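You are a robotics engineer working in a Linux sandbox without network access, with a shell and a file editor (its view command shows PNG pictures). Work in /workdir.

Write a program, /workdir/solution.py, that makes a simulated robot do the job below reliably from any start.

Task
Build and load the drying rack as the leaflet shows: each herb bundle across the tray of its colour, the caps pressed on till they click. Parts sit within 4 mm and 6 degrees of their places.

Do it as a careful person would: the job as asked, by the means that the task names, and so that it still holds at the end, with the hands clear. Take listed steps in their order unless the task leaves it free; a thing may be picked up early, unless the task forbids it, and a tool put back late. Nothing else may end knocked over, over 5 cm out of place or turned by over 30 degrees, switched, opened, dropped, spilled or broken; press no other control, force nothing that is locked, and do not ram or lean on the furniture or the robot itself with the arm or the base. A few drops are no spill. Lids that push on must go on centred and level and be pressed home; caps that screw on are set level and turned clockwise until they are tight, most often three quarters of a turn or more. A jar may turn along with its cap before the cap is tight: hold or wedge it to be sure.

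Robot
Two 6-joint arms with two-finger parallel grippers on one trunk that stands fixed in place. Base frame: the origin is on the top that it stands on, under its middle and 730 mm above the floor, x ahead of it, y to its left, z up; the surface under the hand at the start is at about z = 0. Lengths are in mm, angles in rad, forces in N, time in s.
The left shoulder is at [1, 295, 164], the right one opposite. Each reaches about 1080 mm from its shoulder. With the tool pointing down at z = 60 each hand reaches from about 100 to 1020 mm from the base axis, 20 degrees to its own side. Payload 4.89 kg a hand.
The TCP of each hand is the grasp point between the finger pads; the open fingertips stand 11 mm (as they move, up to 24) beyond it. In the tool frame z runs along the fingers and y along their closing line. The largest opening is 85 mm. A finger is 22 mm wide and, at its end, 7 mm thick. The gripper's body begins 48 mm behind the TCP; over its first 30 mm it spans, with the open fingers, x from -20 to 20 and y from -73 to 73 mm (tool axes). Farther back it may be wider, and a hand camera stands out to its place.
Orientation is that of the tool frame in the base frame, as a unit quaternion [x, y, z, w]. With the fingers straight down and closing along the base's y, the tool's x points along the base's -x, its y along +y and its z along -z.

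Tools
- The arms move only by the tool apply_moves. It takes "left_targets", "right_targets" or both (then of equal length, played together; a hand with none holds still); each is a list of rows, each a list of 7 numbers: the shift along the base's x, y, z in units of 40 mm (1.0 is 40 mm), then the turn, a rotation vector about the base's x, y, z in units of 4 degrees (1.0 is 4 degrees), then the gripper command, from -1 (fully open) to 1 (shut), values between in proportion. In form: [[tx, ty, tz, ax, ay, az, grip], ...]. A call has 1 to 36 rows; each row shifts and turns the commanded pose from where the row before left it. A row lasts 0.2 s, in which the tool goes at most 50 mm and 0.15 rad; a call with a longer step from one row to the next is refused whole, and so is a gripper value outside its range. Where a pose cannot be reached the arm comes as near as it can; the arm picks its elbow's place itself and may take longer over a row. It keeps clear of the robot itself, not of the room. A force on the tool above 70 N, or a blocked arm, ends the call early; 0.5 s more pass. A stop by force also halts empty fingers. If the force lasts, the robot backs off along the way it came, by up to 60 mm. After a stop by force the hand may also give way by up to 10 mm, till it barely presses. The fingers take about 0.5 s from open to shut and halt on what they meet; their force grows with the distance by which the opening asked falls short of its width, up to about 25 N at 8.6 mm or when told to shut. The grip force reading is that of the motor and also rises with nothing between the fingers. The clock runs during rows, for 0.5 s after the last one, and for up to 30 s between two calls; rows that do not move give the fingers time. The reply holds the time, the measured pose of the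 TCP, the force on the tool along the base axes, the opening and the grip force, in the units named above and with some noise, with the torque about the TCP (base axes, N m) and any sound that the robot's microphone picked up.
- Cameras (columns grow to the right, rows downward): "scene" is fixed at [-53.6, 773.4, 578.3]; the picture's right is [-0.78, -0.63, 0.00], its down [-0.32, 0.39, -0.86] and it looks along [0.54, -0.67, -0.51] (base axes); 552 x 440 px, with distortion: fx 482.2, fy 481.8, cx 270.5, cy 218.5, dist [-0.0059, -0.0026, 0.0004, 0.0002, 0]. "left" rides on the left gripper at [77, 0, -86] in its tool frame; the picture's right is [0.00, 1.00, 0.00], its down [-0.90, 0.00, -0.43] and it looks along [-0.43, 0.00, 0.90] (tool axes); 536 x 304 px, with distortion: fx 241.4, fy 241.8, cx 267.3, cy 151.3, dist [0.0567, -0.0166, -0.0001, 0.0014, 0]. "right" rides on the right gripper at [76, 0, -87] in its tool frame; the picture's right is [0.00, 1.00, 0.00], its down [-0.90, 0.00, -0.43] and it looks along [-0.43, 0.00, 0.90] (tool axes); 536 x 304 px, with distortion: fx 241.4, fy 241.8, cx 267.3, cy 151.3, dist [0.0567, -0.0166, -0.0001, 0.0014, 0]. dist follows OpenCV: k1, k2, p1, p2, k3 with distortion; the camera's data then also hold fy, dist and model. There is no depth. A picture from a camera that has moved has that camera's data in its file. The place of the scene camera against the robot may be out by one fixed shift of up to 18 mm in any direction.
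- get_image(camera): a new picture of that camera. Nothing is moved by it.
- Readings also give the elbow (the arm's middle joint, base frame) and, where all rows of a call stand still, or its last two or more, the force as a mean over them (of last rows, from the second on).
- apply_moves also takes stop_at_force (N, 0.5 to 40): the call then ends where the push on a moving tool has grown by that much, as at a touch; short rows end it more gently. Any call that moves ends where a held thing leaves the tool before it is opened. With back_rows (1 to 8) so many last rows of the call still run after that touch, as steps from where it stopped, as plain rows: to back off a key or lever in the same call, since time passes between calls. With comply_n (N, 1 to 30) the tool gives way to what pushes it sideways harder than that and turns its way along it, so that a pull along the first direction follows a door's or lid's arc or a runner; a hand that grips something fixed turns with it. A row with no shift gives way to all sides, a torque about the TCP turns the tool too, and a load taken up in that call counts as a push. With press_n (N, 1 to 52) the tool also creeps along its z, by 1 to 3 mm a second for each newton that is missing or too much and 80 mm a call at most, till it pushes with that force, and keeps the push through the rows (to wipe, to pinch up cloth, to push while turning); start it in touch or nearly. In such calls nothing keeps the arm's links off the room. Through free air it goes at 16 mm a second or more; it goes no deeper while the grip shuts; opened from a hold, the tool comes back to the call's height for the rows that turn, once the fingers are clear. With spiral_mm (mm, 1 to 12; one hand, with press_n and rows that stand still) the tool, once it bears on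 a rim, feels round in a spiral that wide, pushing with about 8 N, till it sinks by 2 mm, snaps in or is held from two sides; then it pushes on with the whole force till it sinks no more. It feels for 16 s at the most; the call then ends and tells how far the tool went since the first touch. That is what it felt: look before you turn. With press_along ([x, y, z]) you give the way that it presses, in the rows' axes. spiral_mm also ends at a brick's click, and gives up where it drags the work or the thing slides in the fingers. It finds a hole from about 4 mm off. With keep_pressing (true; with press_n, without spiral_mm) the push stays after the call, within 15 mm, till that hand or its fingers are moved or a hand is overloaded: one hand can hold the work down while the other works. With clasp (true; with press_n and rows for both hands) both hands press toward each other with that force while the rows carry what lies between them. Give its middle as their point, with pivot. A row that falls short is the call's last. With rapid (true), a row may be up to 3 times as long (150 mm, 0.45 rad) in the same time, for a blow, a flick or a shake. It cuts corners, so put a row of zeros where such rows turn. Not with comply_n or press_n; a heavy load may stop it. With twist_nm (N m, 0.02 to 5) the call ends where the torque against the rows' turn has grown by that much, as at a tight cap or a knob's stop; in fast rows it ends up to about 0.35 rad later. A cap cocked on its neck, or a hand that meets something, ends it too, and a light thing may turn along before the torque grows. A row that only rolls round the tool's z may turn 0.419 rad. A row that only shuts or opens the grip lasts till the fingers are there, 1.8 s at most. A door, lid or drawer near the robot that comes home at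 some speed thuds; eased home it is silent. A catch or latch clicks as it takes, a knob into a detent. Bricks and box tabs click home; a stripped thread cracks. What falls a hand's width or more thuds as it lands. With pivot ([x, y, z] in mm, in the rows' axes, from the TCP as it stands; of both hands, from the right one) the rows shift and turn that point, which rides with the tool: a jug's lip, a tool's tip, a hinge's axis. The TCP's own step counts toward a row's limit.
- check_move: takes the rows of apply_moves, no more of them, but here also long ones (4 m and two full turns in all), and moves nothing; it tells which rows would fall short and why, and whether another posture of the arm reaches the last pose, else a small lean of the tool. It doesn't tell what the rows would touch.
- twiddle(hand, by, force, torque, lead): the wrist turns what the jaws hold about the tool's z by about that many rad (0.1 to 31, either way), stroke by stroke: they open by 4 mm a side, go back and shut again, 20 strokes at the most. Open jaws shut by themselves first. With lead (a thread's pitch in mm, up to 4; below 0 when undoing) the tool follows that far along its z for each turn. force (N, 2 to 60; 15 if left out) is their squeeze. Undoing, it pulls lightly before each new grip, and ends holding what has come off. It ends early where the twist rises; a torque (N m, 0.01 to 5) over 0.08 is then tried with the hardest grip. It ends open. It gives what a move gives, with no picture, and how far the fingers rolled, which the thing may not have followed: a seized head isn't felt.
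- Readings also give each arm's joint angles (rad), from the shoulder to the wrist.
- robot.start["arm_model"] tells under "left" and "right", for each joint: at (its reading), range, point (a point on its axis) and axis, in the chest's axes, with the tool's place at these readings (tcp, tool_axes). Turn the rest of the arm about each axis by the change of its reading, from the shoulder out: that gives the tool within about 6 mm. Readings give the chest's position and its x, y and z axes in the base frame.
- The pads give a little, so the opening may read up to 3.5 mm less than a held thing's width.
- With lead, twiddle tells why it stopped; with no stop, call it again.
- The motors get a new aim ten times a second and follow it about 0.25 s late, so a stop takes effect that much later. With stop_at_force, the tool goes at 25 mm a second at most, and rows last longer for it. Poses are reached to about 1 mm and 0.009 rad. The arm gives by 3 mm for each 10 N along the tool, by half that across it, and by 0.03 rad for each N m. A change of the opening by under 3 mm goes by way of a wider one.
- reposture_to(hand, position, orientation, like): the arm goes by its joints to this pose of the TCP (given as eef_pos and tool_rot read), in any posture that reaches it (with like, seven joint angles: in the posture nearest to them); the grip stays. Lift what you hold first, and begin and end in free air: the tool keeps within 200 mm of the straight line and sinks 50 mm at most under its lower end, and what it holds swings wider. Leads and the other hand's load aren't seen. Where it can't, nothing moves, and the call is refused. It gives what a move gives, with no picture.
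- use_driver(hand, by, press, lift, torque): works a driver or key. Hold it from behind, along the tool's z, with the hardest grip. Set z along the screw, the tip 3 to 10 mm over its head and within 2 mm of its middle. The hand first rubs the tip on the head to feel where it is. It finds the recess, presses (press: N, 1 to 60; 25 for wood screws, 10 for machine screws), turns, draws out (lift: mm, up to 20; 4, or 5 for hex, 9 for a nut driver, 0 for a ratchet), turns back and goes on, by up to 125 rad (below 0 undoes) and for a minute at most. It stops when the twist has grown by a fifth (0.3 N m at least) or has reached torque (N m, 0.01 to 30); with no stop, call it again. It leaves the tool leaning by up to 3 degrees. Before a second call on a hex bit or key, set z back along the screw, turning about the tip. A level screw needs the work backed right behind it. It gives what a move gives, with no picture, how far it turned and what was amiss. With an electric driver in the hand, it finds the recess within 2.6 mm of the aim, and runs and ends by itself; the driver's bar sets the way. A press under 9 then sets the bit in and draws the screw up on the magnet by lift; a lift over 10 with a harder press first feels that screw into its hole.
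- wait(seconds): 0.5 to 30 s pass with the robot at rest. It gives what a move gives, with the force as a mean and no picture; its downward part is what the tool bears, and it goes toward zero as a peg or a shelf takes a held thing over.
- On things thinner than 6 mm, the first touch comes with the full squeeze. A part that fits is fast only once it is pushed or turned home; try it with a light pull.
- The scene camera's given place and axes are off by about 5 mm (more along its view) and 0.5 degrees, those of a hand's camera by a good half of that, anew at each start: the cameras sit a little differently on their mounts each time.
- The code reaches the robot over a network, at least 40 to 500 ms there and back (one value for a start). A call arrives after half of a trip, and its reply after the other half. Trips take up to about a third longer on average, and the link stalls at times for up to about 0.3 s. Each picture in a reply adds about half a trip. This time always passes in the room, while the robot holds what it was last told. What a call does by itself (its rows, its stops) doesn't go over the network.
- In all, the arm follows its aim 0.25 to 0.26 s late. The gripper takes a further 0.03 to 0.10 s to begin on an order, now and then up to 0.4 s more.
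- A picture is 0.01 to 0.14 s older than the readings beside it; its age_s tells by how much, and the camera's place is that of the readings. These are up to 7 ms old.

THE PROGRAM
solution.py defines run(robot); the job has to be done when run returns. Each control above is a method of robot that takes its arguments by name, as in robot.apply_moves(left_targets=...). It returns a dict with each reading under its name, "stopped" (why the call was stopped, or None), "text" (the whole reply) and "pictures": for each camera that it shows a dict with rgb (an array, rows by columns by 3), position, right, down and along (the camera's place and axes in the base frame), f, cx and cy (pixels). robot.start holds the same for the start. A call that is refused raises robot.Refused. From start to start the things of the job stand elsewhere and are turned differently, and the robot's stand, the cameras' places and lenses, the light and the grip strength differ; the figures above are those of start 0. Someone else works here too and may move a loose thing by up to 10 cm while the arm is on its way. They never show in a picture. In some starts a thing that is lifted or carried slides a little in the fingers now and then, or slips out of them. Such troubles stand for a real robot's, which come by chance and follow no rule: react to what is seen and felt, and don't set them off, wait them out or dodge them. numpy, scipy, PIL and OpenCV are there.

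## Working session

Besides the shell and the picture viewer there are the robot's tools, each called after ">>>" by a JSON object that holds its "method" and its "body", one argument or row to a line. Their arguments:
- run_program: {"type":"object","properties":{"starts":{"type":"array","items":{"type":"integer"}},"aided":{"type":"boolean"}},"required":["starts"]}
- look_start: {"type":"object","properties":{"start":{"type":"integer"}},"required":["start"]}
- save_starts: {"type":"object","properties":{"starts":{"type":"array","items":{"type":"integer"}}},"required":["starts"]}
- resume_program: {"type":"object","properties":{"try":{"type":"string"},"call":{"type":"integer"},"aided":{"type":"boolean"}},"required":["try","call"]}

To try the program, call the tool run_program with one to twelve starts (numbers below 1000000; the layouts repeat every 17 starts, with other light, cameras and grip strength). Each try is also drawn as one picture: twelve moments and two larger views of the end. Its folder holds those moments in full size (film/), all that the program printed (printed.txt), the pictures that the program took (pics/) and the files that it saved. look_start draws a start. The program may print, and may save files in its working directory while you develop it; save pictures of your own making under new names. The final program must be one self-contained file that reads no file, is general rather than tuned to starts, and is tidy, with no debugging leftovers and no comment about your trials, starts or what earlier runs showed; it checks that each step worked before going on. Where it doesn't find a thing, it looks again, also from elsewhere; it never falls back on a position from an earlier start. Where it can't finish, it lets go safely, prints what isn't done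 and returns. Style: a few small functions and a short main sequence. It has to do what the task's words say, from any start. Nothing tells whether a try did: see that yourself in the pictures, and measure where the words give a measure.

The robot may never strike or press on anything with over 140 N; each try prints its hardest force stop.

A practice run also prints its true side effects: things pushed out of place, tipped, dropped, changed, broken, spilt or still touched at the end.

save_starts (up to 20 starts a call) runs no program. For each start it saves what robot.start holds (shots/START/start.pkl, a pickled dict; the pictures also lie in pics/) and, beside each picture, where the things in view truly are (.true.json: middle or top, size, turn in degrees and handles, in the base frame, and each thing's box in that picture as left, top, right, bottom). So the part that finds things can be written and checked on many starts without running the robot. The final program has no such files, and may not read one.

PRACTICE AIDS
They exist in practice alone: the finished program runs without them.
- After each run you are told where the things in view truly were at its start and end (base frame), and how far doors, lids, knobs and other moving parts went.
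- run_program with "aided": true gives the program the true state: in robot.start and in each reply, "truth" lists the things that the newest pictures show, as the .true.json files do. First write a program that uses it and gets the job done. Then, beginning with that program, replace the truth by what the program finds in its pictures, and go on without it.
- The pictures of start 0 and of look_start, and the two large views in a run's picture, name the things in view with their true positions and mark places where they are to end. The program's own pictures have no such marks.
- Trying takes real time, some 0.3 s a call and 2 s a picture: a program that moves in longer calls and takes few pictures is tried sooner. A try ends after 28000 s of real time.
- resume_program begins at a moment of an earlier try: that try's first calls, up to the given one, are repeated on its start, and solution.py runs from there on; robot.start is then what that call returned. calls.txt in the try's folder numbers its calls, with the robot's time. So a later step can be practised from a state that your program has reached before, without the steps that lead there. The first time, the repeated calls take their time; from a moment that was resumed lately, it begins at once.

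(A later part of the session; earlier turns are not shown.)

```bash
cd /workdir/dev; cat p8_job.py; cat hook.py hook2.py
```

```text
# ---------------------------------------------------------------- the foot

def tray_way(foot, colour):
    """A carried tray's way onto its ledges; it ends short, where the hand that carries it still clears the rack."""
    return foot @ TRAY_SEATS[colour] @ frame(0, (-100, -14, -14), (10, 10, 0))


def pushing_room(arm, hold, foot, colour, things):
    """The room that an arm has to push a tray home from the end of its way."""
    stops = [*approach(tray_way(foot, colour)[-1] @ hold.pose), foot @ TRAY_SEATS[colour] @ frame(0, 2, 1) @ hold.pose]
    return Space(arm, hold.opening, things).room_along(stops)


def with_frame(scene, foot):
    """What will stand on the table when the trays go in, apart from the loose parts."""
    return ([thing for thing in scene.besides() if not thing.kind.loose or thing.kind is SIGN] + [Thing(FOOT, foot)]
            + [Thing(kind, foot @ seat) for kind in (LADDER, RAIL, CAP) for seat in SEATS[kind]])


def loadable(scene, foot, margin):
    """Whether every tray could be slid into a rack that stands there."""
    things, tray = with_frame(scene, foot), Thing(TRAYS["green"])

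    def carries(arm, hold, way):
        return (Space(arm, hold.opening, things, None, tray, inv(hold.pose)).room(way[0] @ hold.pose) > margin
                and Space(arm, hold.opening, things).room_along(way @ hold.pose) > margin)

    return all(any(carries(arm, hold, tray_way(foot, colour)) for arm in scene.arms for hold in tray.kind.holds)
               and any(pushing_room(arm, hold, foot, colour, things) > margin for arm in scene.arms for hold in PUSHING_HOLDS)
               for colour in HERBS)


def turning_plan(scene):
    """How to drag and turn the foot so that its front is free, and which loose parts lie in the way of that."""
    foot, choices = scene.foot, []
    for x, y, turn in RANDOM.uniform((-130, -130, -190), (70, 130, 190), (1200, 3)):
        way = np.array([foot.pose, *frame(x, y) @ foot.pose @ frame(yaw=np.linspace(0, turn, 13))])
        swept = np.vstack(apply(np.array([*line(*way[:2], 15), *way]), ring(95, 58, [9], 15)))
        in_way = [thing for thing in scene.besides(foot) if thing.distance(swept).min() < 7]
        if all(thing.kind.loose for thing in in_way):
            choices.append((100 * len(in_way) + np.hypot(x, y) + abs(turn) / 4, way, in_way))
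    for _, way, in_way in sorted(choices, key=lambda choice: choice[0]):
        if loadable(scene, way[-1], 8) and (plan := choose(scene, foot, [way], ignored=in_way)):
            return plan, in_way
    raise Failed("there is no room to turn the foot")


def place_foot(scene):
    """The foot stays where it is, unless its front has no room for the trays."""
    foot = scene.foot
    if not loadable(scene, foot.pose, 4):
        plan, in_way = turning_plan(scene)
        for thing in in_way:
            shift(scene, thing, free_spots(scene, thing, thing.middle, [Thing(FOOT, pose) for pose in plan.way]))
        grasp(scene, foot, plan)
        stops, plan.arm.load = [foot.pose, *plan.way[1:]], None
        try:
            plan.arm.move([pose @ plan.hold.pose for a, b in zip(stops, stops[1:]) for pose in line(a, b, 8, 3)])
        finally:
            end = plan.arm.pose @ plan.arm.grasp
            foot.pose = frame(*end[:2, 3], 0, heading(end))
            withdraw(plan.arm)
        if not scene.find(foot, [scene.view(plan.arm, plan.arm.aim)]):
            raise Failed("the foot is not where it should be")
    foot.built = True


def clear_round_rack(scene):
    """Moves parts that the finished rack would put out of reach, as far as the hands get at them now."""
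    foot = scene.foot.pose
    rack = with_frame(scene, foot) + [Thing(TRAYS[colour], foot @ TRAY_SEATS[colour]) for colour in HERBS]
    for thing in scene.on_table():
        if not reachable(scene, thing, rack, True) and reachable(scene, thing, scene.besides(thing), True):
            spots = free_spots(scene, thing, thing.middle, [Thing(FOOT, foot @ frame(y=y)) for y in (-90, 70)])
            shift(scene, thing, (spot for spot in spots if reachable(scene, Thing(thing.kind, spot), rack)))


# ---------------------------------------------------------------- ladders, rails, caps and the sign

def free_seats(scene, kind):
    taken = [thing.pose for thing in scene.built() if thing.kind is kind]
    return [seat for seat in scene.foot.pose @ SEATS[kind] if all(apart(seat, pose)[0] > 10 for pose in taken)]


def lay_flat(scene, rail):
    """A rail that has fallen on its side is leaned over so far that it tips flat when let go."""
    free_up(scene, rail)
    spots = (spot for spot in free_spots(scene, rail, rail.middle) if spot[2, 2] > .99)
    shift(scene, rail, (spot @ lean for spot in spots for lean in (np.eye(4), frame(z=7.7, roll=50))))
    rail.pose = frame(*rail.pose[:2, 3], 0, heading(rail.pose))


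def thread(scene, arm, seat):
    """Feels for the opening under a carried part, round its seat in the foot's frame, and lowers the part into it."""
    part, depth = arm.load, DEPTHS[arm.load.kind]
    for count in range(36):
        if count % 6 == 0:
            bring(arm, scene.foot.pose @ raised(seat, depth + 14))
            picture = scene.picture(arm)
            if not scene.measure_rack([picture]) and arm.pose[2, 2] < -.7:
                raise Failed("the rack is not where it was")
            measure_load(scene, arm, picture)
        radius = .5 * np.sqrt(count)
        goal = (scene.foot.pose @ frame(radius * np.cos(2.4 * count), radius * np.sin(2.4 * count)) @ seat
                @ frame(yaw=radius / 3 * np.sin(1.5 * count)))
        bring(arm, raised(goal, part.pose[2, 3] - seat[2, 3]))
        if not push(arm, raised(goal, -10), 3):
            break
        if part.pose[2, 3] < seat[2, 3] + depth / 2 + 1:
            return
        arm.lift(4)
    part.doubts += 1
    raise Failed(f"the {part.kind.name} does not go in")


def clicked(arm):
    return arm.sounds[-1:] in (["snap"], ["click"])


def press(arm, pose, forces):
    """Presses harder and harder, but not after a click."""
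    for force in forces:
        if not clicked(arm):
            arm.touch(pose, force)


def press_home(scene, arm, part):
    """Presses on a mounted part with the shut fingertips, which also tells whether it is down on its seat."""
    top = part.pose @ frame(z=TOPS[part.kind] + FINGERTIP, yaw=range(0, 360, 30)) @ DOWN
    arm, tool = max(product([arm, scene.other(arm)], top),
                    key=lambda choice: min(Space(choice[0], 0, scene.besides(part)).room_along(from_above(choice[1])), 5))
    arm.grip(0)
    scene.go(arm, raised(tool, HOVER))
    arm.settle(raised(tool, 25))
    arm.sounds.clear()
    press(arm, raised(tool, -7), (8, 14, 22) if part.kind is CAP else (6, 10))
    excess = arm.pose[2, 3] - tool[2, 3]
    arm.lift(HOVER)
    if abs(excess) > 3.5 and not clicked(arm):
        part.pose, part.built, part.doubts = raised(part.pose, excess), False, 2
        raise Failed(f"the {part.kind.name} is not on its seat")


def mount(scene, kind):
    """A part goes into or onto the next seat of its kind; a cap is pressed until it clicks."""
    if scene.built() == [scene.foot]:
        place_foot(scene)
    if not (seats := free_seats(scene, kind)):
        return
    part = scene.the(kind)
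    if kind is RAIL and not part.upright:
        lay_flat(scene, part)
    plan = plan_for(scene, part, [from_above(seat) for seat in seats[:1 if part.upright else None]])
    arm, seat = plan.arm, inv(scene.foot.pose) @ plan.way[-1]
    carry(scene, part, plan)
    arm.sounds.clear()
    thread(scene, arm, seat)
    press(arm, raised(arm.aim, -12), (6, 10) if kind is CAP else (6,))
    part.built, excess = True, part.pose[2, 3] - seat[2, 3]
    release(arm, scene.foot.pose @ seat)
    if not (clicked(arm) if kind is CAP else abs(excess) < 2):
        press_home(scene, arm, part)


# ---------------------------------------------------------------- bundles and trays

def look_at_rack(scene, arm, height):
    """Measures the rack from its front, and returns the pictures."""
    for each in arm, scene.other(arm):
        front = apply(scene.foot.pose, [(0, -45, height)])[0]
        pictures = scene.look_at(front, heading(scene.foot.pose) + 90, 230, (50, 35, 20), [each])
        if pictures and scene.measure_rack(pictures):
            return pictures
    raise Failed("the rack is not where it was")


def lay_bundle(scene, tray, bundle):
    """A bundle goes across its tray; the side wall, which it nudges, tells where the middle is."""
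    plan = plan_for(scene, bundle, [from_above(tray.pose @ BUNDLE_SEAT)])
    arm, seat = plan.arm, inv(tray.pose) @ plan.way[-1]
    carry(scene, bundle, plan)
    if not scene.find(tray, [scene.picture(arm)]):
        tray.doubts += 1
        raise Failed(f"the {tray.kind.name} is not where it was")
    lower(arm, tray.pose @ seat)
    clear = raised(tray.pose @ seat, max(bundle.pose[2, 3] - seat[2, 3], 0) + 2)
    bring(arm, clear)
    push(arm, clear @ frame(BUNDLE_PLAY + 5), 9)
    clear = clear @ frame((inv(clear) @ bundle.pose)[0, 3] - BUNDLE_PLAY)
    bring(arm, clear)
    push(arm, raised(clear, -2.5), 3)
    tray.pose = frame(*bundle.middle[:2], seat[2, 3], heading(bundle.pose)) @ inv(seat)
    release(arm, tray.pose @ seat)
    pictures = scene.look_at(bundle.middle, heading(arm.aim) + 180, 220, (0, 15), [arm]) or [scene.view(arm, arm.aim)]
    if not (scene.find(tray, pictures) and scene.find(bundle, pictures)):
        raise Failed(f"the {bundle.kind.name} is not seen in its tray")


def fill_tray(scene, colour):
    """Puts a tray within easy reach if need be and lays its bundle in; returns the plan for carrying the tray."""
    tray, bundle, ways = scene.the(TRAYS[colour]), scene.the(BUNDLES[colour]), [tray_way(scene.foot.pose, colour)]

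    def fillable(pose):
        things = [*scene.besides(tray, bundle), Thing(tray.kind, pose)]
        flat = pose[2, 3] < 1 and pose[2, 2] > .9999
        return flat and reachable(scene, Thing(bundle.kind, pose @ BUNDLE_SEAT), things)

    plan_for(scene, tray, ways, fillable)
    for slack in 1.7, 2.2, 3:
        lay_bundle(scene, tray, bundle)
        offset = inv(tray.pose @ BUNDLE_SEAT) @ bundle.pose
        if abs(offset[0, 3]) < 4 and abs(offset[1, 3]) < slack and abs(offset[1, 0]) < .08:
            return plan_for(scene, tray, ways)
    raise Failed(f"the {bundle.kind.name} does not lie true in its tray")


def slide_in(scene, colour, plan):
    """A filled tray goes by its knob onto its ledges."""
    tray, bundle, arm = scene.the(TRAYS[colour]), scene.the(BUNDLES[colour]), plan.arm
    look_at_rack(scene, arm, TRAY_SEATS[colour][2, 3])
    plan.way = tray_way(scene.foot.pose, colour)
    bundle.lose()
    carry(scene, tray, plan, 14)
    for aside in (0, 1.5, -1.5):
        outside, inside, short = tray_way(scene.foot.pose, colour) @ frame(aside)
        measure_load(scene, arm, scene.picture(arm))
        if apart(arm.grasp, inv(plan.hold.pose))[1] > 10:
            raise Failed(f"the {tray.kind.name} sags in the fingers")
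        bring(arm, outside)
        if not push(arm, inside, 2) or apart(tray.pose, inside)[0] < 3:
            push(arm, raised(short, -1), 3)
            bundle.pose = short @ BUNDLE_SEAT
            return release(arm, short)
        bring(arm, outside)
    raise Failed(f"the {tray.kind.name} caught on the rack")


def push_home(scene, tray, bundle, colour):
    """A tray on its ledges is pushed against its stop by a hand that leans away from the rack, and eased back."""
    foot, things = scene.foot.pose, scene.besides(tray, bundle)
    arms, seat = sorted(scene.arms, key=lambda arm: apart(arm.pose, tray.pose)[0]), foot @ TRAY_SEATS[colour]
    arm, hold = max(product(arms, PUSHING_HOLDS), key=lambda choice: min(pushing_room(*choice, foot, colour, things), 8))
    scene.go(arm, approach(tray.pose @ hold.pose)[0])
    close_on(arm, tray, hold)
    push(arm, seat @ frame(0, 5, 1.5), 5)
    bring(arm, seat @ frame(0, (inv(seat) @ tray.pose)[1, 3] - 3.3))
    bundle.pose = seat @ BUNDLE_SEAT
    release(arm, seat)
    return look_at_rack(scene, arm, seat[2, 3])


def load_tray(scene, colour):
    tray, bundle = scene.the(TRAYS[colour]), scene.the(BUNDLES[colour])
    if tray in scene.on_table():
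        slide_in(scene, colour, fill_tray(scene, colour))
    for slack in 2, 2.5, 4:
        pictures = push_home(scene, tray, bundle, colour)
        tray.pose = seat = scene.foot.pose @ TRAY_SEATS[colour]
        fit(tray, pictures, scene.besides(tray, bundle), (2, 2, 0, 1, 0, 0))
        if apart(tray.pose, seat)[0] < slack:
            tray.pose, tray.built, bundle.pose, bundle.built = seat, True, seat @ BUNDLE_SEAT, True
            return
    raise Failed(f"the {tray.kind.name} is not home")


# ---------------------------------------------------------------- the job

def persist(scene, step, *arguments):
    """Does a step; after trouble the hands are freed, the table is surveyed and other holds are preferred."""
    for attempt in range(8):
        try:
            if attempt and scene.foot.pose is not None:
                free_hands(scene)
                scene.survey_again()
            return step(scene, *arguments)
        except (Failed, scene.robot.Refused) as trouble:
            if attempt == 7:
                raise Failed(trouble) from trouble
            print(f"Trying again: {trouble}")
            for hold in filter(None, (arm.hold for arm in scene.arms)):
                hold.cost += 5


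def build(scene):
    persist(scene, Scene.survey)
    persist(scene, place_foot)
    for kind in LADDER, RAIL, CAP:
        persist(scene, clear_round_rack)
        for _ in SEATS[kind]:
            persist(scene, mount, kind)
    for colour in HERBS:
        persist(scene, load_tray, colour)
    persist(scene, mount, SIGN)


def run(robot):
    scene = Scene(robot)
    try:
        build(scene)
        print("The rack is built and loaded.")
    except Failed as trouble:
        missing = [thing.kind.name for thing in scene.things if thing.kind.loose and not thing.built]
        print(f"Not finished, because {trouble}. Not in place: {', '.join(missing)}.")
    with suppress(Failed, robot.Refused):
        free_hands(scene)
        for arm in scene.arms:
            scene.park(arm)

# ======== development hook
import pickle, time, traceback
np.set_printoptions(precision=1, suppress=True, linewidth=200)
LOG = open('log.txt', 'w')
STATE = {'truth': None, 'calls': 0, 'n': 0, 'clock': 0}
def log(*a):
    print(f"[{STATE['calls']} {STATE['clock']:.0f}s]", *a, file=LOG, flush=True)
def vals(pose):
    return np.r_[pose[:3, 3], Rotation.from_matrix(pose[:3, :3]).as_euler('ZYX', degrees=True)].round(1)
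class Spy:
    def __init__(s, robot): s.robot, s.start, s.Refused = robot, robot.start, robot.Refused
    def __getattr__(s, name):
        def call(**kw):
            r = getattr(s.robot, name)(**kw); STATE['calls'] += 1; STATE['clock'] = r.get('clock', STATE['clock'])
            if r.get('truth'): STATE['truth'] = r['truth']
            STATE['reply'] = r
            extra = [l for l in r['text'].split('\n') if not l.startswith(('left_', 'right_', 'clock', 'chest', 'left joints', 'right joints', 'head pan'))]
            if name == 'apply_moves' and (extra or r['stopped']): (lambda t: t and log('   reply:', t[:300]))(' | '.join(l for l in extra if 'by as much as was asked' not in l and 'so far' not in l))
            if name == 'check_move' and 'fall short' in r['text']: log('   check:', r['text'][:130])
            return r
        return call
def truth_of(thing):
    names = {'foot': 'rack foot', 'cap': 'dowel cap', 'sign': 'drying sign'}
    n = names.get(thing.kind.name, thing.kind.name.replace(' tray', ' drying tray'))
    mid = apply(thing.pose, [thing.kind.extent.mean(1) * (1, 'tray' not in n, 1)])[0]
    c = [u for u in STATE['truth'] or [] if u['name'] == n]
    if not c: return ''
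    u = min(c, key=lambda u: norm(mid - u['centre']))
    per = 360 if 'tray' in n else 180
    return f"err {mid - u['centre']} yaw {(heading(thing.pose) - u['yaw'] + per / 2) % per - per / 2:.1f} tilt {np.degrees(np.arccos(min(thing.pose[2, 2], 1))):.0f}/{u['tilt']}"
def overlay(p, things, f=2, others=()):
    im = cv2.resize(p.rgb[..., ::-1], None, fx=f, fy=f, interpolation=cv2.INTER_CUBIC); S = Solids([*things, *others])
    for t in things:
        if t.kind is CORNER: continue
        m, s = edge_points(t, p, S)
        for a, b in zip(p.project(apply(t.pose, m - s * .2)), p.project(apply(t.pose, m + s * .2))):
            if abs(a).max() < 1000 and abs(b).max() < 1000:
                cv2.line(im, tuple((((a + .5) * f - .5) * 16).astype(int)), tuple((((b + .5) * f - .5) * 16).astype(int)), (255, 255, 0), 1, cv2.LINE_AA, 4)
    return im
def dump(name, scene, p, things=None):
    STATE['n'] += 1; name = f"d{STATE['n']:03d}_{name}"
    cv2.imwrite(name + '.jpg', overlay(p, things or scene.besides(), others=scene.besides()), [1, 88])
    pickle.dump(dict(rgb=p.rgb, given=p.given, focus=p.focus, centre=p.centre, dist=p.dist, robot=p.robot > 0, tool=p.tool, mount=p.arm.mount, side=p.arm.side,
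        things=[(t.kind.name, t.pose, t.built) for t in scene.things], truth=STATE['truth']), open(name + '.pkl', 'wb'))
    return name
def save_state(scene, name):
    import base64, zlib
    d = dict(things=[(t.kind.name, t.pose, t.built, t.last_seen, t.doubts) for t in scene.things], mounts=[a.mount for a in scene.arms], openings=[a.opening for a in scene.arms], aims=[a.aim for a in scene.arms],
             loads=[(scene.things.index(a.load), a.grasp) if a.load else None for a in scene.arms], calls=STATE['calls'])
    open(f"state_{name}.txt", 'w').write(repr(base64.b64encode(zlib.compress(pickle.dumps(d)))))
    log('STATE', name)
def load_state(scene, text):
    import base64, zlib
    d = pickle.loads(zlib.decompress(base64.b64decode(text)))
    kinds = {k.name: k for k in [CAMERA_POLE, CORNER, LEAFLET, FOOT, RAIL, HOLDER, CAP, LADDER, SIGN, *TRAYS.values(), *BUNDLES.values()]}
    scene.things = [Thing(kinds[n], *r) for n, *r in d['things']]
    scene.corner, scene.leaflet = scene.things[1:3]; scene.foot = next(t for t in scene.things if t.kind is FOOT)
    for a, m, o, aim, l in zip(scene.arms, d['mounts'], d['openings'], d['aims'], d['loads']):
        a.mount, a.opening, a.aim = m, o, aim
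        if l: a.load, a.grasp = scene.things[l[0]], l[1]
    STATE['calls'] = d['calls']
SC = {}
def wrap(owner, name, after=None, before=None):
    get = (lambda: globals()[name]) if owner is None else (lambda: getattr(owner, name))
    inner = get()
    def outer(*a, **k):
        pre = before(*a, **k) if before else None
        r = inner(*a, **k)
        if after:
            try: after(r, pre, *a, **k)
            except Exception: log('HOOKERR', traceback.format_exc()[-300:])
        return r
    if owner is None: globals()[name] = outer
    else: setattr(owner, name, outer)
def _find(r, pre, scene, thing, pictures):
    sc = ''
    if thing.pose is not None and len(thing.kind.marks): sc = np.round(Evidence(pictures, scene.besides(thing)).score(thing.kind, thing.pose[None]), 2).ravel().tolist()
    if len(pictures) == 1 or pre is None or not r:
        log('  find', thing.kind.name, len(pictures), 'OK' if r else 'NO', sc, round(STATE.get('agree', 0), 2), '' if thing.pose is None else f'{vals(thing.pose)[:4]} {truth_of(thing)}', dump('find', scene, pictures[0]) if len(pictures) == 1 else '')
wrap(Scene, 'find', _find, lambda scene, thing, pictures: thing.pose)
wrap(None, 'fit', lambda r, *a, **k: STATE.update(agree=r))
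wrap(Scene, 'measure_rack', lambda r, pre, scene, p, *g: log('  rack', round(STATE['agree'], 2), vals(inv(pre) @ scene.foot.pose)[[0, 1, 3]], truth_of(scene.foot), '' if p[0].arm.load else dump('rack', scene, p[0])), lambda scene, p, *g: scene.foot.pose)
wrap(None, 'measure_load', lambda r, pre, scene, arm, p: log('  load', round(STATE['agree'], 2), vals(inv(pre) @ arm.load.pose), truth_of(arm.load), 'w', arm.width, dump('load', scene, p)), lambda scene, arm, p: arm.load.pose)
wrap(None, 'close_on', lambda r, pre, arm, t, hold: log('  grasp', t.kind.name, arm.side, vals(hold.pose), 'w', arm.width))
def _fallen(r, pre, scene, t):
    log('  FALLEN', t.kind.name, r, '' if t.pose is None else f"{vals(t.pose)} {truth_of(t)} agree {STATE['agree']:.2f}", [(u['name'], u['centre'], u['tilt']) for u in STATE['truth'] or [] if u['tilt'] > 4 and 'leaflet' not in u['name']])
    for p in STATE.pop('round', []): dump('fallen', scene, p)
wrap(Scene, 'find_fallen', _fallen)
wrap(Scene, 'look_round', lambda r, *a: STATE.update(round=r))
wrap(None, 'press_home', lambda r, pre, scene, arm, part: log('  pressed', part.kind.name, arm.sounds))
def _touch(r, pre, arm, pose, force):
    if arm.load: log('  touch', force, r, vals(inv(SC['s'].foot.pose) @ arm.load.pose) if SC['s'].foot.pose is not None else '', arm.force, arm.width)
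    elif r: log('  touch0', force, r, (arm.pose - pose)[:3, 3], arm.force, arm.width)
wrap(Arm, 'touch', _touch)
wrap(Scene, '__init__', lambda r, pre, scene, robot: SC.update(s=scene))
def _survey(r, pre, scene):
    log('survey', [vals(a.mount) for a in scene.arms], vals(scene.foot.pose), truth_of(scene.foot))
wrap(Scene, 'survey', _survey)
def _step(scene, step, *a):
    name = '_'.join([step.__name__] + [x if isinstance(x, str) else x.name.replace(' ', '') for x in a if not isinstance(x, np.ndarray)])
    save_state(scene, f"{STATE['calls']}_{name}")
wrap(None, 'persist', None, _step)
_print = print
def print(*a, **k):
    if 'file' not in k: log('PRINT', *a)
    _print(*a, **k)
_run = run
def run(robot):
    t0 = time.time()
    try: _run(Spy(robot))
    except Exception: log(traceback.format_exc()); _print('CRASH')
    log('real time', time.time() - t0)
```

>>> {"method": "run_program", "body": {
  "starts": [112,113,114,115,116,120,123,124,125,126,127,143]
}}

```text
start 112: the program ran to its end; ended at 1370 s after 790 calls; force stops 0; side effects: none; picture: runs/030_start112/film.png
truly, at the start (base frame, mm): rack foot middle [335.0, 6.0, 16.0], turned -23.0 degrees; ladder side middle [438.0, 237.0, 121.0], turned -90.0 degrees; top rail middle [345.0, 447.0, 6.0], turned 175.0 degrees; ladder side middle [438.0, 173.0, 121.0], turned -90.0 degrees; top rail middle [592.0, 410.0, 6.0], turned 97.0 degrees; green drying tray middle [158.0, -218.0, 12.0], turned -93.0 degrees; mint bundle middle [448.0, -345.0, 9.0], turned -85.0 degrees; yellow drying tray middle [227.0, 344.0, 12.0], turned 178.0 degrees; chamomile bundle middle [473.0, -197.0, 9.0], turned 128.0 degrees; red drying tray middle [271.0, -474.0, 12.0], turned -91.0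 degrees; rose bundle middle [584.0, -328.0, 9.0], turned 110.0 degrees; purple drying tray middle [228.0, 175.0, 12.0], turned 175.0 degrees; lavender bundle middle [312.0, -169.0, 9.0], turned -122.0 degrees; drying sign middle [438.0, 303.0, 54.0], turned 0.0 degrees; dowel cap middle [476.0, -78.0, 9.0], turned -163.0 degrees; dowel cap middle [480.0, 20.0, 9.0], turned 60.0 degrees
truly, at the end (base frame, mm): rack foot middle [336.0, 8.0, 16.0], turned -23.0 degrees; ladder side middle [401.0, -19.0, 121.0], turned -23.0 degrees; top rail middle [323.0, -22.0, 219.0], turned 157.0 degrees; ladder side middle [271.0, 36.0, 121.0], turned -23.0 degrees; top rail middle [350.0, 40.0, 219.0], turned 157.0 degrees; green drying tray middle [328.0, -8.0, 58.0], turned -22.0 degrees; mint bundle middle [333.0, 1.0, 59.0], turned -23.0 degrees; yellow drying tray middle [329.0, -8.0, 100.0], turned -23.0 degrees; red drying tray middle [329.0, -8.0, 142.0], turned -23.0 degrees; purple drying tray middle [329.0, -6.0, 184.0], turned -22.0 degrees; lavender bundle middle [334.0, 4.0, 185.0], turned -22.0 degrees; drying sign middle [350.0, 40.0, 246.0], turned -23.0 degrees; dowel cap middle [388.0, -50.0, 234.0], turned 154.0 degrees; dowel cap middle [257.0, 4.0, 234.0], turned -8.0 degrees; dowel cap middle [284.0, 67.0, 234.0], turned -165.0 degrees; dowel cap middle [415.0, 12.0, 234.0], turned 39.0 degrees
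Trying again: the ladder side slipped out of the fingers
The rack is built and loaded.

start 113: the program ran to its end; ended at 1313 s after 760 calls; force stops 0; side effects: none; picture: runs/030_start113/film.png
truly, at the start (base frame, mm): rack foot middle [374.0, -62.0, 16.0], turned 172.0 degrees; ladder side middle [438.0, 137.0, 121.0], turned -90.0 degrees; top rail middle [300.0, 399.0, 6.0], turned -150.0 degrees; ladder side middle [438.0, 73.0, 121.0], turned -90.0 degrees; top rail middle [501.0, 306.0, 6.0], turned -51.0 degrees; green drying tray middle [224.0, -276.0, 12.0], turned -129.0 degrees; mint bundle middle [478.0, -590.0, 9.0], turned 72.0 degrees; yellow drying tray middle [264.0, 239.0, 12.0], turned 175.0 degrees; chamomile bundle middle [396.0, -294.0, 9.0], turned -170.0 degrees; red drying tray middle [209.0, -549.0, 12.0], turned 70.0 degrees; rose bundle middle [657.0, -414.0, 9.0], turned -152.0 degrees; purple drying tray middle [242.0, 92.0, 12.0], turned -178.0 degrees; lavender bundle middle [420.0, -467.0, 9.0], turned -74.0 degrees; drying sign middle [438.0, 203.0, 54.0], turned 0.0 degrees; dowel cap middle [482.0, -199.0, 9.0], turned 0.0 degrees; dowel cap middle [668.0, -323.0, 9.0], turned 51.0 degrees
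truly, at the end (base frame, mm): rack foot middle [373.0, -65.0, 16.0], turned 172.0 degrees; ladder side middle [303.0, -55.0, 121.0], turned -8.0 degrees; top rail middle [369.0, -99.0, 219.0], turned 172.0 degrees; ladder side middle [443.0, -75.0, 121.0], turned -8.0 degrees; top rail middle [378.0, -31.0, 219.0], turned -8.0 degrees; green drying tray middle [376.0, -47.0, 58.0], turned 172.0 degrees; mint bundle middle [373.0, -58.0, 59.0], turned -8.0 degrees; yellow drying tray middle [376.0, -47.0, 100.0], turned 172.0 degrees; chamomile bundle middle [374.0, -59.0, 101.0], turned 172.0 degrees; red drying tray middle [376.0, -47.0, 142.0], turned 171.0 degrees; purple drying tray middle [374.0, -49.0, 184.0], turned 172.0 degrees; lavender bundle middle [374.0, -62.0, 185.0], turned 172.0 degrees; drying sign middle [369.0, -99.0, 246.0], turned 172.0 degrees; dowel cap middle [308.0, -21.0, 234.0], turned 4.0 degrees; dowel cap middle [438.0, -109.0, 234.0], turned 35.0 degrees; dowel cap middle [448.0, -41.0, 234.0], turned -58.0 degrees
The rack is built and loaded.

start 114: the program ran to its end; ended at 1226 s after 782 calls; force stops 0; side effects: none; picture: runs/030_start114/film.png
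truly, at the start (base frame, mm): rack foot middle [401.0, 26.0, 16.0], turned -96.0 degrees; ladder side middle [438.0, 237.0, 121.0], turned -90.0 degrees; top rail middle [575.0, 492.0, 6.0], turned -173.0 degrees; ladder side middle [438.0, 173.0, 121.0], turned -90.0 degrees; top rail middle [598.0, 316.0, 6.0], turned -162.0 degrees; green drying tray middle [199.0, 75.0, 12.0], turned -86.0 degrees; mint bundle middle [281.0, -151.0, 9.0], turned 0.0 degrees; yellow drying tray middle [267.0, 461.0, 12.0], turned 58.0 degrees; chamomile bundle middle [580.0, -269.0, 9.0], turned 106.0 degrees; red drying tray middle [317.0, -408.0, 12.0], turned -37.0 degrees; rose bundle middle [432.0, -242.0, 9.0], turned -116.0 degrees; purple drying tray middle [245.0, 252.0, 12.0], turned -15.0 degrees; lavender bundle middle [526.0, -416.0, 9.0], turned 62.0 degrees; drying sign middle [438.0, 303.0, 54.0], turned 0.0 degrees; dowel cap middle [415.0, -133.0, 9.0], turned -134.0 degrees; dowel cap middle [511.0, -235.0, 9.0], turned 107.0 degrees
truly, at the end (base frame, mm): rack foot middle [409.0, 25.0, 16.0], turned -97.0 degrees; ladder side middle [401.0, -46.0, 121.0], turned -96.0 degrees; top rail middle [443.0, 21.0, 219.0], turned -96.0 degrees; ladder side middle [417.0, 95.0, 121.0], turned -97.0 degrees; top rail middle [375.0, 29.0, 219.0], turned -96.0 degrees; green drying tray middle [392.0, 27.0, 58.0], turned -96.0 degrees; mint bundle middle [404.0, 26.0, 59.0], turned 84.0 degrees; yellow drying tray middle [391.0, 27.0, 100.0], turned -96.0 degrees; chamomile bundle middle [402.0, 25.0, 101.0], turned -95.0 degrees; red drying tray middle [392.0, 27.0, 142.0], turned -96.0 degrees; rose bundle middle [405.0, 26.0, 143.0], turned -97.0 degrees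; purple drying tray middle [392.0, 28.0, 184.0], turned -96.0 degrees; lavender bundle middle [404.0, 27.0, 185.0], turned -97.0 degrees; drying sign middle [442.0, 20.0, 246.0], turned -96.0 degrees; dowel cap middle [435.0, -49.0, 234.0], turned 22.0 degrees; dowel cap middle [383.0, 99.0, 234.0], turned -134.0 degrees
The rack is built and loaded.

start 115: the program ran to its end; ended at 1435 s after 750 calls; force stops 0; side effects: none; picture: runs/030_start115/film.png
truly, at the start (base frame, mm): rack foot middle [418.0, -70.0, 16.0], turned -178.0 degrees; ladder side middle [438.0, 137.0, 121.0], turned -90.0 degrees; top rail middle [581.0, 332.0, 6.0], turned 132.0 degrees; ladder side middle [438.0, 73.0, 121.0], turned -90.0 degrees; top rail middle [463.0, 368.0, 6.0], turned 95.0 degrees; green drying tray middle [202.0, -170.0, 12.0], turned 138.0 degrees; mint bundle middle [688.0, -444.0, 9.0], turned 107.0 degrees; yellow drying tray middle [241.0, 332.0, 12.0], turned 85.0 degrees; chamomile bundle middle [406.0, -394.0, 9.0], turned 20.0 degrees; red drying tray middle [239.0, -508.0, 12.0], turned -127.0 degrees; rose bundle middle [418.0, -306.0, 9.0], turned 19.0 degrees; lavender bundle middle [495.0, -553.0, 9.0], turned -157.0 degrees; drying sign middle [438.0, 203.0, 54.0], turned 0.0 degrees; dowel cap middle [613.0, -343.0, 9.0], turned 164.0 degrees; dowel cap middle [457.0, -245.0, 9.0], turned -178.0 degrees; dowel cap middle [374.0, -543.0, 9.0], turned -62.0 degrees
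truly, at the end (base frame, mm): rack foot middle [418.0, -71.0, 16.0], turned -178.0 degrees; ladder side middle [347.0, -74.0, 121.0], turned -178.0 degrees; top rail middle [419.0, -106.0, 219.0], turned -178.0 degrees; ladder side middle [489.0, -68.0, 121.0], turned -178.0 degrees; top rail middle [416.0, -38.0, 219.0], turned -178.0 degrees; green drying tray middle [418.0, -53.0, 58.0], turned -178.0 degrees; yellow drying tray middle [417.0, -53.0, 100.0], turned -178.0 degrees; chamomile bundle middle [418.0, -65.0, 101.0], turned -178.0 degrees; red drying tray middle [418.0, -52.0, 142.0], turned -178.0 degrees; rose bundle middle [418.0, -64.0, 143.0], turned 2.0 degrees; purple drying tray middle [418.0, -53.0, 184.0], turned -178.0 degrees; lavender bundle middle [420.0, -64.0, 185.0], turned -177.0 degrees; drying sign middle [419.0, -106.0, 246.0], turned -178.0 degrees; dowel cap middle [349.0, -108.0, 234.0], turned 106.0 degrees; dowel cap middle [488.0, -34.0, 234.0], turned 113.0 degrees; dowel cap middle [490.0, -102.0, 234.0], turned -58.0 degrees
The rack is built and loaded.

start 116: the program ran to its end; ended at 2426 s after 1406 calls; force stops 0; side effects: none; picture: runs/030_start116/film.png
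truly, at the start (base frame, mm): rack foot middle [406.0, -63.0, 16.0], turned 173.0 degrees; ladder side middle [438.0, 137.0, 121.0], turned -90.0 degrees; top rail middle [559.0, 334.0, 6.0], turned 87.0 degrees; ladder side middle [438.0, 73.0, 121.0], turned -90.0 degrees; top rail middle [327.0, 321.0, 6.0], turned 94.0 degrees; green drying tray middle [215.0, -274.0, 12.0], turned 9.0 degrees; mint bundle middle [592.0, -358.0, 9.0], turned -8.0 degrees; yellow drying tray middle [193.0, 226.0, 12.0], turned 136.0 degrees; chamomile bundle middle [499.0, -316.0, 9.0], turned -87.0 degrees; red drying tray middle [234.0, -516.0, 12.0], turned 127.0 degrees; rose bundle middle [379.0, -223.0, 9.0], turned -112.0 degrees; purple drying tray middle [199.0, -125.0, 12.0], turned 1.0 degrees; lavender bundle middle [483.0, -436.0, 9.0], turned 180.0 degrees; drying sign middle [438.0, 203.0, 54.0], turned 0.0 degrees; dowel cap middle [437.0, 35.0, 9.0], turned -103.0 degrees; dowel cap middle [503.0, -503.0, 9.0], turned -159.0 degrees
truly, at the end (base frame, mm): rack foot middle [406.0, -63.0, 16.0], turned 173.0 degrees; ladder side middle [336.0, -55.0, 121.0], turned -7.0 degrees; top rail middle [339.0, -22.0, 219.0], turned 172.0 degrees; ladder side middle [476.0, -70.0, 121.0], turned -7.0 degrees; top rail middle [402.0, -97.0, 219.0], turned 174.0 degrees; green drying tray middle [215.0, -274.0, 12.0], turned 9.0 degrees; mint bundle middle [592.0, -358.0, 9.0], turned -8.0 degrees; yellow drying tray middle [193.0, 226.0, 12.0], turned 136.0 degrees; chamomile bundle middle [499.0, -316.0, 9.0], turned -87.0 degrees; red drying tray middle [234.0, -516.0, 12.0], turned 127.0 degrees; rose bundle middle [379.0, -223.0, 9.0], turned -112.0 degrees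; purple drying tray middle [199.0, -125.0, 12.0], turned 1.0 degrees; lavender bundle middle [483.0, -436.0, 9.0], turned 180.0 degrees; drying sign middle [438.0, 203.0, 54.0], turned 0.0 degrees; dowel cap middle [288.0, 25.0, 9.0], turned -53.0 degrees; dowel cap middle [503.0, -503.0, 9.0], turned -159.0 degrees
Trying again: the cap is not where it was
Trying again: the top rail is not on its seat
Trying again: the top rail is not where it was
Trying again: the top rail was not found
Trying again: the top rail was not found
Trying again: the top rail was not found
Trying again: the top rail was not found
Trying again: the top rail was not found
Not finished, because the top rail was not found. Not in place: green tray, yellow tray, red tray, purple tray, mint bundle, chamomile bundle, rose bundle, lavender bundle, top rail, cap, cap, cap, cap, sign.

start 120: the program ran to its end; ended at 1186 s after 765 calls; force stops 0; side effects: none; picture: runs/030_start120/film.png
truly, at the start (base frame, mm): rack foot middle [374.0, -103.0, 16.0], turned -74.0 degrees; ladder side middle [438.0, 137.0, 121.0], turned -90.0 degrees; top rail middle [398.0, 321.0, 6.0], turned 82.0 degrees; ladder side middle [438.0, 73.0, 121.0], turned -90.0 degrees; top rail middle [545.0, 297.0, 6.0], turned 162.0 degrees; green drying tray middle [213.0, -250.0, 12.0], turned -90.0 degrees; mint bundle middle [445.0, -451.0, 9.0], turned -103.0 degrees; yellow drying tray middle [234.0, 214.0, 12.0], turned 57.0 degrees; chamomile bundle middle [481.0, -308.0, 9.0], turned -108.0 degrees; red drying tray middle [232.0, -484.0, 12.0], turned 14.0 degrees; rose bundle middle [325.0, -311.0, 9.0], turned 94.0 degrees; purple drying tray middle [173.0, -4.0, 12.0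], turned -138.0 degrees; lavender bundle middle [560.0, -558.0, 9.0], turned -64.0 degrees; drying sign middle [438.0, 203.0, 54.0], turned 0.0 degrees; dowel cap middle [529.0, -465.0, 9.0], turned 122.0 degrees; dowel cap middle [499.0, -100.0, 9.0], turned -28.0 degrees
truly, at the end (base frame, mm): rack foot middle [377.0, -102.0, 16.0], turned -75.0 degrees; ladder side middle [396.0, -170.0, 121.0], turned -75.0 degrees; top rail middle [345.0, -110.0, 219.0], turned 105.0 degrees; ladder side middle [359.0, -33.0, 121.0], turned -75.0 degrees; top rail middle [411.0, -92.0, 219.0], turned 105.0 degrees; green drying tray middle [360.0, -106.0, 58.0], turned -75.0 degrees; yellow drying tray middle [360.0, -105.0, 100.0], turned -75.0 degrees; red drying tray middle [359.0, -105.0, 142.0], turned -75.0 degrees; purple drying tray middle [362.0, -104.0, 184.0], turned -75.0 degrees; lavender bundle middle [373.0, -101.0, 185.0], turned -76.0 degrees; drying sign middle [410.0, -92.0, 246.0], turned -75.0 degrees; dowel cap middle [326.0, -42.0, 234.0], turned 120.0 degrees; dowel cap middle [428.0, -161.0, 234.0], turned -144.0 degrees; dowel cap middle [363.0, -179.0, 234.0], turned -59.0 degrees; dowel cap middle [392.0, -24.0, 234.0], turned -45.0 degrees
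The rack is built and loaded.

start 123: the program ran to its end; ended at 1535 s after 811 calls; force stops 0; side effects: none; picture: runs/030_start123/film.png
truly, at the start (base frame, mm): rack foot middle [397.0, 29.0, 16.0], turned -87.0 degrees; ladder side middle [438.0, 237.0, 121.0], turned -90.0 degrees; top rail middle [489.0, 348.0, 6.0], turned 4.0 degrees; ladder side middle [438.0, 173.0, 121.0], turned -90.0 degrees; top rail middle [473.0, 454.0, 6.0], turned -134.0 degrees; green drying tray middle [148.0, -208.0, 12.0], turned 41.0 degrees; mint bundle middle [537.0, -257.0, 9.0], turned -176.0 degrees; yellow drying tray middle [275.0, 438.0, 12.0], turned 134.0 degrees; chamomile bundle middle [479.0, -160.0, 9.0], turned -100.0 degrees; red drying tray middle [215.0, -426.0, 12.0], turned 132.0 degrees; rose bundle middle [224.0, -65.0, 9.0], turned -12.0 degrees; purple drying tray middle [169.0, 157.0, 12.0], turned -43.0 degrees; lavender bundle middle [323.0, -181.0, 9.0], turned 80.0 degrees; drying sign middle [438.0, 303.0, 54.0], turned 0.0 degrees; dowel cap middle [613.0, -284.0, 9.0], turned -6.0 degrees; dowel cap middle [518.0, -351.0, 9.0], turned 50.0 degrees
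truly, at the end (base frame, mm): rack foot middle [403.0, 29.0, 16.0], turned -86.0 degrees; ladder side middle [407.0, -41.0, 121.0], turned -86.0 degrees; top rail middle [368.0, 27.0, 219.0], turned 94.0 degrees; ladder side middle [399.0, 100.0, 121.0], turned -86.0 degrees; top rail middle [436.0, 31.0, 219.0], turned -86.0 degrees; green drying tray middle [385.0, 28.0, 58.0], turned -86.0 degrees; yellow drying tray middle [385.0, 28.0, 100.0], turned -86.0 degrees; red drying tray middle [386.0, 27.0, 142.0], turned -86.0 degrees; purple drying tray middle [387.0, 29.0, 184.0], turned -86.0 degrees; lavender bundle middle [397.0, 30.0, 185.0], turned 94.0 degrees; drying sign middle [436.0, 30.0, 246.0], turned -86.0 degrees; dowel cap middle [432.0, 102.0, 234.0], turned -47.0 degrees; dowel cap middle [441.0, -39.0, 234.0], turned 68.0 degrees; dowel cap middle [373.0, -43.0, 234.0], turned -76.0 degrees; dowel cap middle [365.0, 98.0, 234.0], turned -11.0 degrees
Trying again: the green tray slipped out of the fingers
The rack is built and loaded.

start 124: the program ran to its end; ended at 1119 s after 677 calls; force stops 0; side effects: none; picture: runs/030_start124/film.png
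truly, at the start (base frame, mm): rack foot middle [432.0, -99.0, 16.0], turned -96.0 degrees; ladder side middle [438.0, 137.0, 121.0], turned -90.0 degrees; top rail middle [583.0, 249.0, 6.0], turned 130.0 degrees; ladder side middle [438.0, 73.0, 121.0], turned -90.0 degrees; top rail middle [400.0, 382.0, 6.0], turned 97.0 degrees; green drying tray middle [248.0, -292.0, 12.0], turned -76.0 degrees; mint bundle middle [396.0, -435.0, 9.0], turned -87.0 degrees; yellow drying tray middle [279.0, 232.0, 12.0], turned 10.0 degrees; chamomile bundle middle [469.0, -271.0, 9.0], turned 8.0 degrees; red drying tray middle [242.0, -497.0, 12.0], turned 161.0 degrees; rose bundle middle [368.0, -290.0, 9.0], turned -86.0 degrees; purple drying tray middle [169.0, -48.0, 12.0], turned -23.0 degrees; lavender bundle middle [512.0, -425.0, 9.0], turned -157.0 degrees; drying sign middle [438.0, 203.0, 54.0], turned 0.0 degrees; dowel cap middle [626.0, -499.0, 9.0], turned -80.0 degrees; dowel cap middle [686.0, -345.0, 9.0], turned -48.0 degrees
truly, at the end (base frame, mm): rack foot middle [436.0, -99.0, 16.0], turned -96.0 degrees; ladder side middle [430.0, -170.0, 121.0], turned -96.0 degrees; top rail middle [402.0, -96.0, 219.0], turned 84.0 degrees; ladder side middle [444.0, -29.0, 121.0], turned -96.0 degrees; top rail middle [470.0, -102.0, 219.0], turned 84.0 degrees; green drying tray middle [419.0, -96.0, 58.0], turned -96.0 degrees; yellow drying tray middle [420.0, -97.0, 100.0], turned -96.0 degrees; red drying tray middle [420.0, -97.0, 142.0], turned -96.0 degrees; purple drying tray middle [419.0, -97.0, 184.0], turned -96.0 degrees; lavender bundle middle [430.0, -99.0, 185.0], turned 84.0 degrees; drying sign middle [470.0, -103.0, 246.0], turned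 -96.0 degrees; dowel cap middle [410.0, -25.0, 234.0], turned -91.0 degrees; dowel cap middle [463.0, -173.0, 234.0], turned -28.0 degrees; dowel cap middle [396.0, -166.0, 234.0], turned 81.0 degrees; dowel cap middle [477.0, -32.0, 234.0], turned 103.0 degrees
The rack is built and loaded.

start 125: the program ran to its end; ended at 1275 s after 737 calls; force stops 0; side effects: none; picture: runs/030_start125/film.png
truly, at the start (base frame, mm): rack foot middle [429.0, -95.0, 16.0], turned 85.0 degrees; ladder side middle [438.0, 137.0, 121.0], turned -90.0 degrees; top rail middle [424.0, 329.0, 6.0], turned -103.0 degrees; ladder side middle [438.0, 73.0, 121.0], turned -90.0 degrees; top rail middle [592.0, 357.0, 6.0], turned 103.0 degrees; green drying tray middle [166.0, -199.0, 12.0], turned 81.0 degrees; mint bundle middle [347.0, -324.0, 9.0], turned 94.0 degrees; yellow drying tray middle [251.0, 374.0, 12.0], turned 52.0 degrees; chamomile bundle middle [425.0, -426.0, 9.0], turned -172.0 degrees; red drying tray middle [204.0, -516.0, 12.0], turned -93.0 degrees; rose bundle middle [181.0, -361.0, 9.0], turned -5.0 degrees; purple drying tray middle [207.0, 49.0, 12.0], turned -139.0 degrees; lavender bundle middle [561.0, -538.0, 9.0], turned 74.0 degrees; drying sign middle [438.0, 203.0, 54.0], turned 0.0 degrees; dowel cap middle [299.0, -209.0, 9.0], turned -121.0 degrees; dowel cap middle [263.0, -367.0, 9.0], turned -7.0 degrees
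truly, at the end (base frame, mm): rack foot middle [423.0, -85.0, 16.0], turned -32.0 degrees; ladder side middle [483.0, -123.0, 121.0], turned -32.0 degrees; top rail middle [442.0, -57.0, 219.0], turned -32.0 degrees; ladder side middle [363.0, -47.0, 121.0], turned -32.0 degrees; top rail middle [405.0, -115.0, 219.0], turned 148.0 degrees; green drying tray middle [414.0, -100.0, 58.0], turned -32.0 degrees; mint bundle middle [420.0, -92.0, 59.0], turned -30.0 degrees; yellow drying tray middle [415.0, -101.0, 100.0], turned -32.0 degrees; chamomile bundle middle [420.0, -93.0, 101.0], turned 148.0 degrees; red drying tray middle [415.0, -100.0, 142.0], turned -32.0 degrees; rose bundle middle [422.0, -89.0, 143.0], turned -32.0 degrees; purple drying tray middle [413.0, -101.0, 184.0], turned -32.0 degrees; lavender bundle middle [419.0, -90.0, 185.0], turned 148.0 degrees; drying sign middle [442.0, -57.0, 246.0], turned -32.0 degrees; dowel cap middle [501.0, -94.0, 234.0], turned -128.0 degrees; dowel cap middle [465.0, -152.0, 234.0], turned -34.0 degrees
Trying again: the fingers did not get the top rail
The rack is built and loaded.

start 126: the program ran to its end; ended at 1336 s after 811 calls; force stops 0; side effects: none; picture: runs/030_start126/film.png
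truly, at the start (base frame, mm): rack foot middle [415.0, 36.0, 16.0], turned -96.0 degrees; ladder side middle [438.0, 237.0, 121.0], turned -90.0 degrees; top rail middle [379.0, 385.0, 6.0], turned -93.0 degrees; ladder side middle [438.0, 173.0, 121.0], turned -90.0 degrees; top rail middle [596.0, 438.0, 6.0], turned -84.0 degrees; green drying tray middle [227.0, -256.0, 12.0], turned 159.0 degrees; mint bundle middle [373.0, -413.0, 9.0], turned 91.0 degrees; yellow drying tray middle [280.0, 380.0, 12.0], turned -98.0 degrees; chamomile bundle middle [243.0, 70.0, 9.0], turned -180.0 degrees; red drying tray middle [226.0, -467.0, 12.0], turned 78.0 degrees; rose bundle middle [406.0, -171.0, 9.0], turned -13.0 degrees; purple drying tray middle [201.0, 197.0, 12.0], turned -14.0 degrees; lavender bundle middle [479.0, -372.0, 9.0], turned 92.0 degrees; drying sign middle [438.0, 303.0, 54.0], turned 0.0 degrees; dowel cap middle [435.0, -234.0, 9.0], turned 62.0 degrees; dowel cap middle [268.0, -145.0, 9.0], turned -96.0 degrees
truly, at the end (base frame, mm): rack foot middle [420.0, 35.0, 16.0], turned -96.0 degrees; ladder side middle [412.0, -35.0, 121.0], turned -96.0 degrees; top rail middle [454.0, 31.0, 219.0], turned -96.0 degrees; ladder side middle [428.0, 106.0, 121.0], turned -96.0 degrees; top rail middle [386.0, 38.0, 219.0], turned -96.0 degrees; green drying tray middle [402.0, 37.0, 58.0], turned -96.0 degrees; yellow drying tray middle [404.0, 37.0, 100.0], turned -96.0 degrees; red drying tray middle [403.0, 37.0, 142.0], turned -96.0 degrees; purple drying tray middle [403.0, 37.0, 184.0], turned -96.0 degrees; lavender bundle middle [413.0, 36.0, 185.0], turned 83.0 degrees; drying sign middle [454.0, 31.0, 246.0], turned -96.0 degrees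; dowel cap middle [394.0, 109.0, 234.0], turned 53.0 degrees; dowel cap middle [446.0, -39.0, 234.0], turned -91.0 degrees; dowel cap middle [379.0, -32.0, 234.0], turned -36.0 degrees; dowel cap middle [461.0, 102.0, 234.0], turned -73.0 degrees
Trying again: the green tray slipped out of the fingers
Trying again: the fingers did not get the red tray
The rack is built and loaded.

start 127: the program ran to its end; ended at 1419 s after 858 calls; force stops 0; side effects: none; picture: runs/030_start127/film.png
truly, at the start (base frame, mm): rack foot middle [393.0, 45.0, 16.0], turned 1.0 degrees; ladder side middle [438.0, 237.0, 121.0], turned -90.0 degrees; top rail middle [349.0, 402.0, 6.0], turned -95.0 degrees; ladder side middle [438.0, 173.0, 121.0], turned -90.0 degrees; top rail middle [493.0, 425.0, 6.0], turned 114.0 degrees; green drying tray middle [179.0, -28.0, 12.0], turned 107.0 degrees; mint bundle middle [348.0, -336.0, 9.0], turned -96.0 degrees; yellow drying tray middle [216.0, 467.0, 12.0], turned -58.0 degrees; chamomile bundle middle [438.0, -188.0, 9.0], turned -111.0 degrees; red drying tray middle [209.0, -275.0, 12.0], turned -59.0 degrees; rose bundle middle [451.0, -71.0, 9.0], turned 32.0 degrees; purple drying tray middle [270.0, 207.0, 12.0], turned -91.0 degrees; lavender bundle middle [436.0, -333.0, 9.0], turned -78.0 degrees; drying sign middle [438.0, 303.0, 54.0], turned 0.0 degrees; dowel cap middle [657.0, -286.0, 9.0], turned -109.0 degrees; dowel cap middle [542.0, -341.0, 9.0], turned 168.0 degrees
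truly, at the end (base frame, mm): rack foot middle [393.0, 47.0, 16.0], turned 1.0 degrees; ladder side middle [464.0, 49.0, 121.0], turned -178.0 degrees; top rail middle [393.0, 81.0, 219.0], turned -179.0 degrees; ladder side middle [322.0, 46.0, 121.0], turned -179.0 degrees; top rail middle [393.0, 13.0, 219.0], turned -179.0 degrees; green drying tray middle [393.0, 30.0, 58.0], turned 2.0 degrees; yellow drying tray middle [394.0, 31.0, 100.0], turned 1.0 degrees; red drying tray middle [395.0, 30.0, 142.0], turned 2.0 degrees; purple drying tray middle [394.0, 30.0, 184.0], turned 1.0 degrees; lavender bundle middle [393.0, 41.0, 185.0], turned 1.0 degrees; drying sign middle [393.0, 81.0, 246.0], turned 2.0 degrees; dowel cap middle [321.0, 80.0, 234.0], turned -110.0 degrees; dowel cap middle [323.0, 12.0, 234.0], turned 178.0 degrees; dowel cap middle [463.0, 83.0, 234.0], turned 141.0 degrees; dowel cap middle [465.0, 15.0, 234.0], turned -2.0 degrees
Trying again: the top rail slipped out of the fingers
Trying again: the rose bundle is not where it was
Trying again: the rose bundle is not where it was
The rack is built and loaded.

start 143: the program ran to its end; ended at 1085 s after 615 calls; force stops 0; side effects: none; picture: runs/030_start143/film.png
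truly, at the start (base frame, mm): rack foot middle [415.0, 36.0, 16.0], turned -96.0 degrees; ladder side middle [438.0, 237.0, 121.0], turned -90.0 degrees; top rail middle [379.0, 385.0, 6.0], turned -93.0 degrees; ladder side middle [438.0, 173.0, 121.0], turned -90.0 degrees; top rail middle [596.0, 438.0, 6.0], turned -84.0 degrees; green drying tray middle [227.0, -256.0, 12.0], turned 159.0 degrees; mint bundle middle [373.0, -413.0, 9.0], turned 91.0 degrees; yellow drying tray middle [280.0, 380.0, 12.0], turned -98.0 degrees; chamomile bundle middle [243.0, 70.0, 9.0], turned -180.0 degrees; red drying tray middle [226.0, -467.0, 12.0], turned 78.0 degrees; rose bundle middle [406.0, -171.0, 9.0], turned -13.0 degrees; purple drying tray middle [201.0, 198.0, 12.0], turned -14.0 degrees; lavender bundle middle [479.0, -372.0, 9.0], turned 92.0 degrees; drying sign middle [438.0, 303.0, 54.0], turned 0.0 degrees; dowel cap middle [435.0, -234.0, 9.0], turned 62.0 degrees; dowel cap middle [268.0, -145.0, 9.0], turned -96.0 degrees
truly, at the end (base frame, mm): rack foot middle [418.0, 35.0, 16.0], turned -96.0 degrees; ladder side middle [411.0, -35.0, 121.0], turned -96.0 degrees; top rail middle [451.0, 32.0, 219.0], turned -96.0 degrees; ladder side middle [426.0, 106.0, 121.0], turned -96.0 degrees; top rail middle [384.0, 39.0, 219.0], turned -96.0 degrees; green drying tray middle [401.0, 38.0, 58.0], turned -96.0 degrees; yellow drying tray middle [402.0, 38.0, 100.0], turned -96.0 degrees; red drying tray middle [403.0, 38.0, 142.0], turned -96.0 degrees; purple drying tray middle [403.0, 37.0, 184.0], turned -96.0 degrees; lavender bundle middle [416.0, 36.0, 185.0], turned -96.0 degrees; drying sign middle [452.0, 32.0, 246.0], turned -96.0 degrees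; dowel cap middle [445.0, -38.0, 234.0], turned 53.0 degrees; dowel cap middle [392.0, 110.0, 234.0], turned -82.0 degrees; dowel cap middle [377.0, -31.0, 234.0], turned -56.0 degrees; dowel cap middle [460.0, 102.0, 234.0], turned -63.0 degrees
The rack is built and loaded.
```

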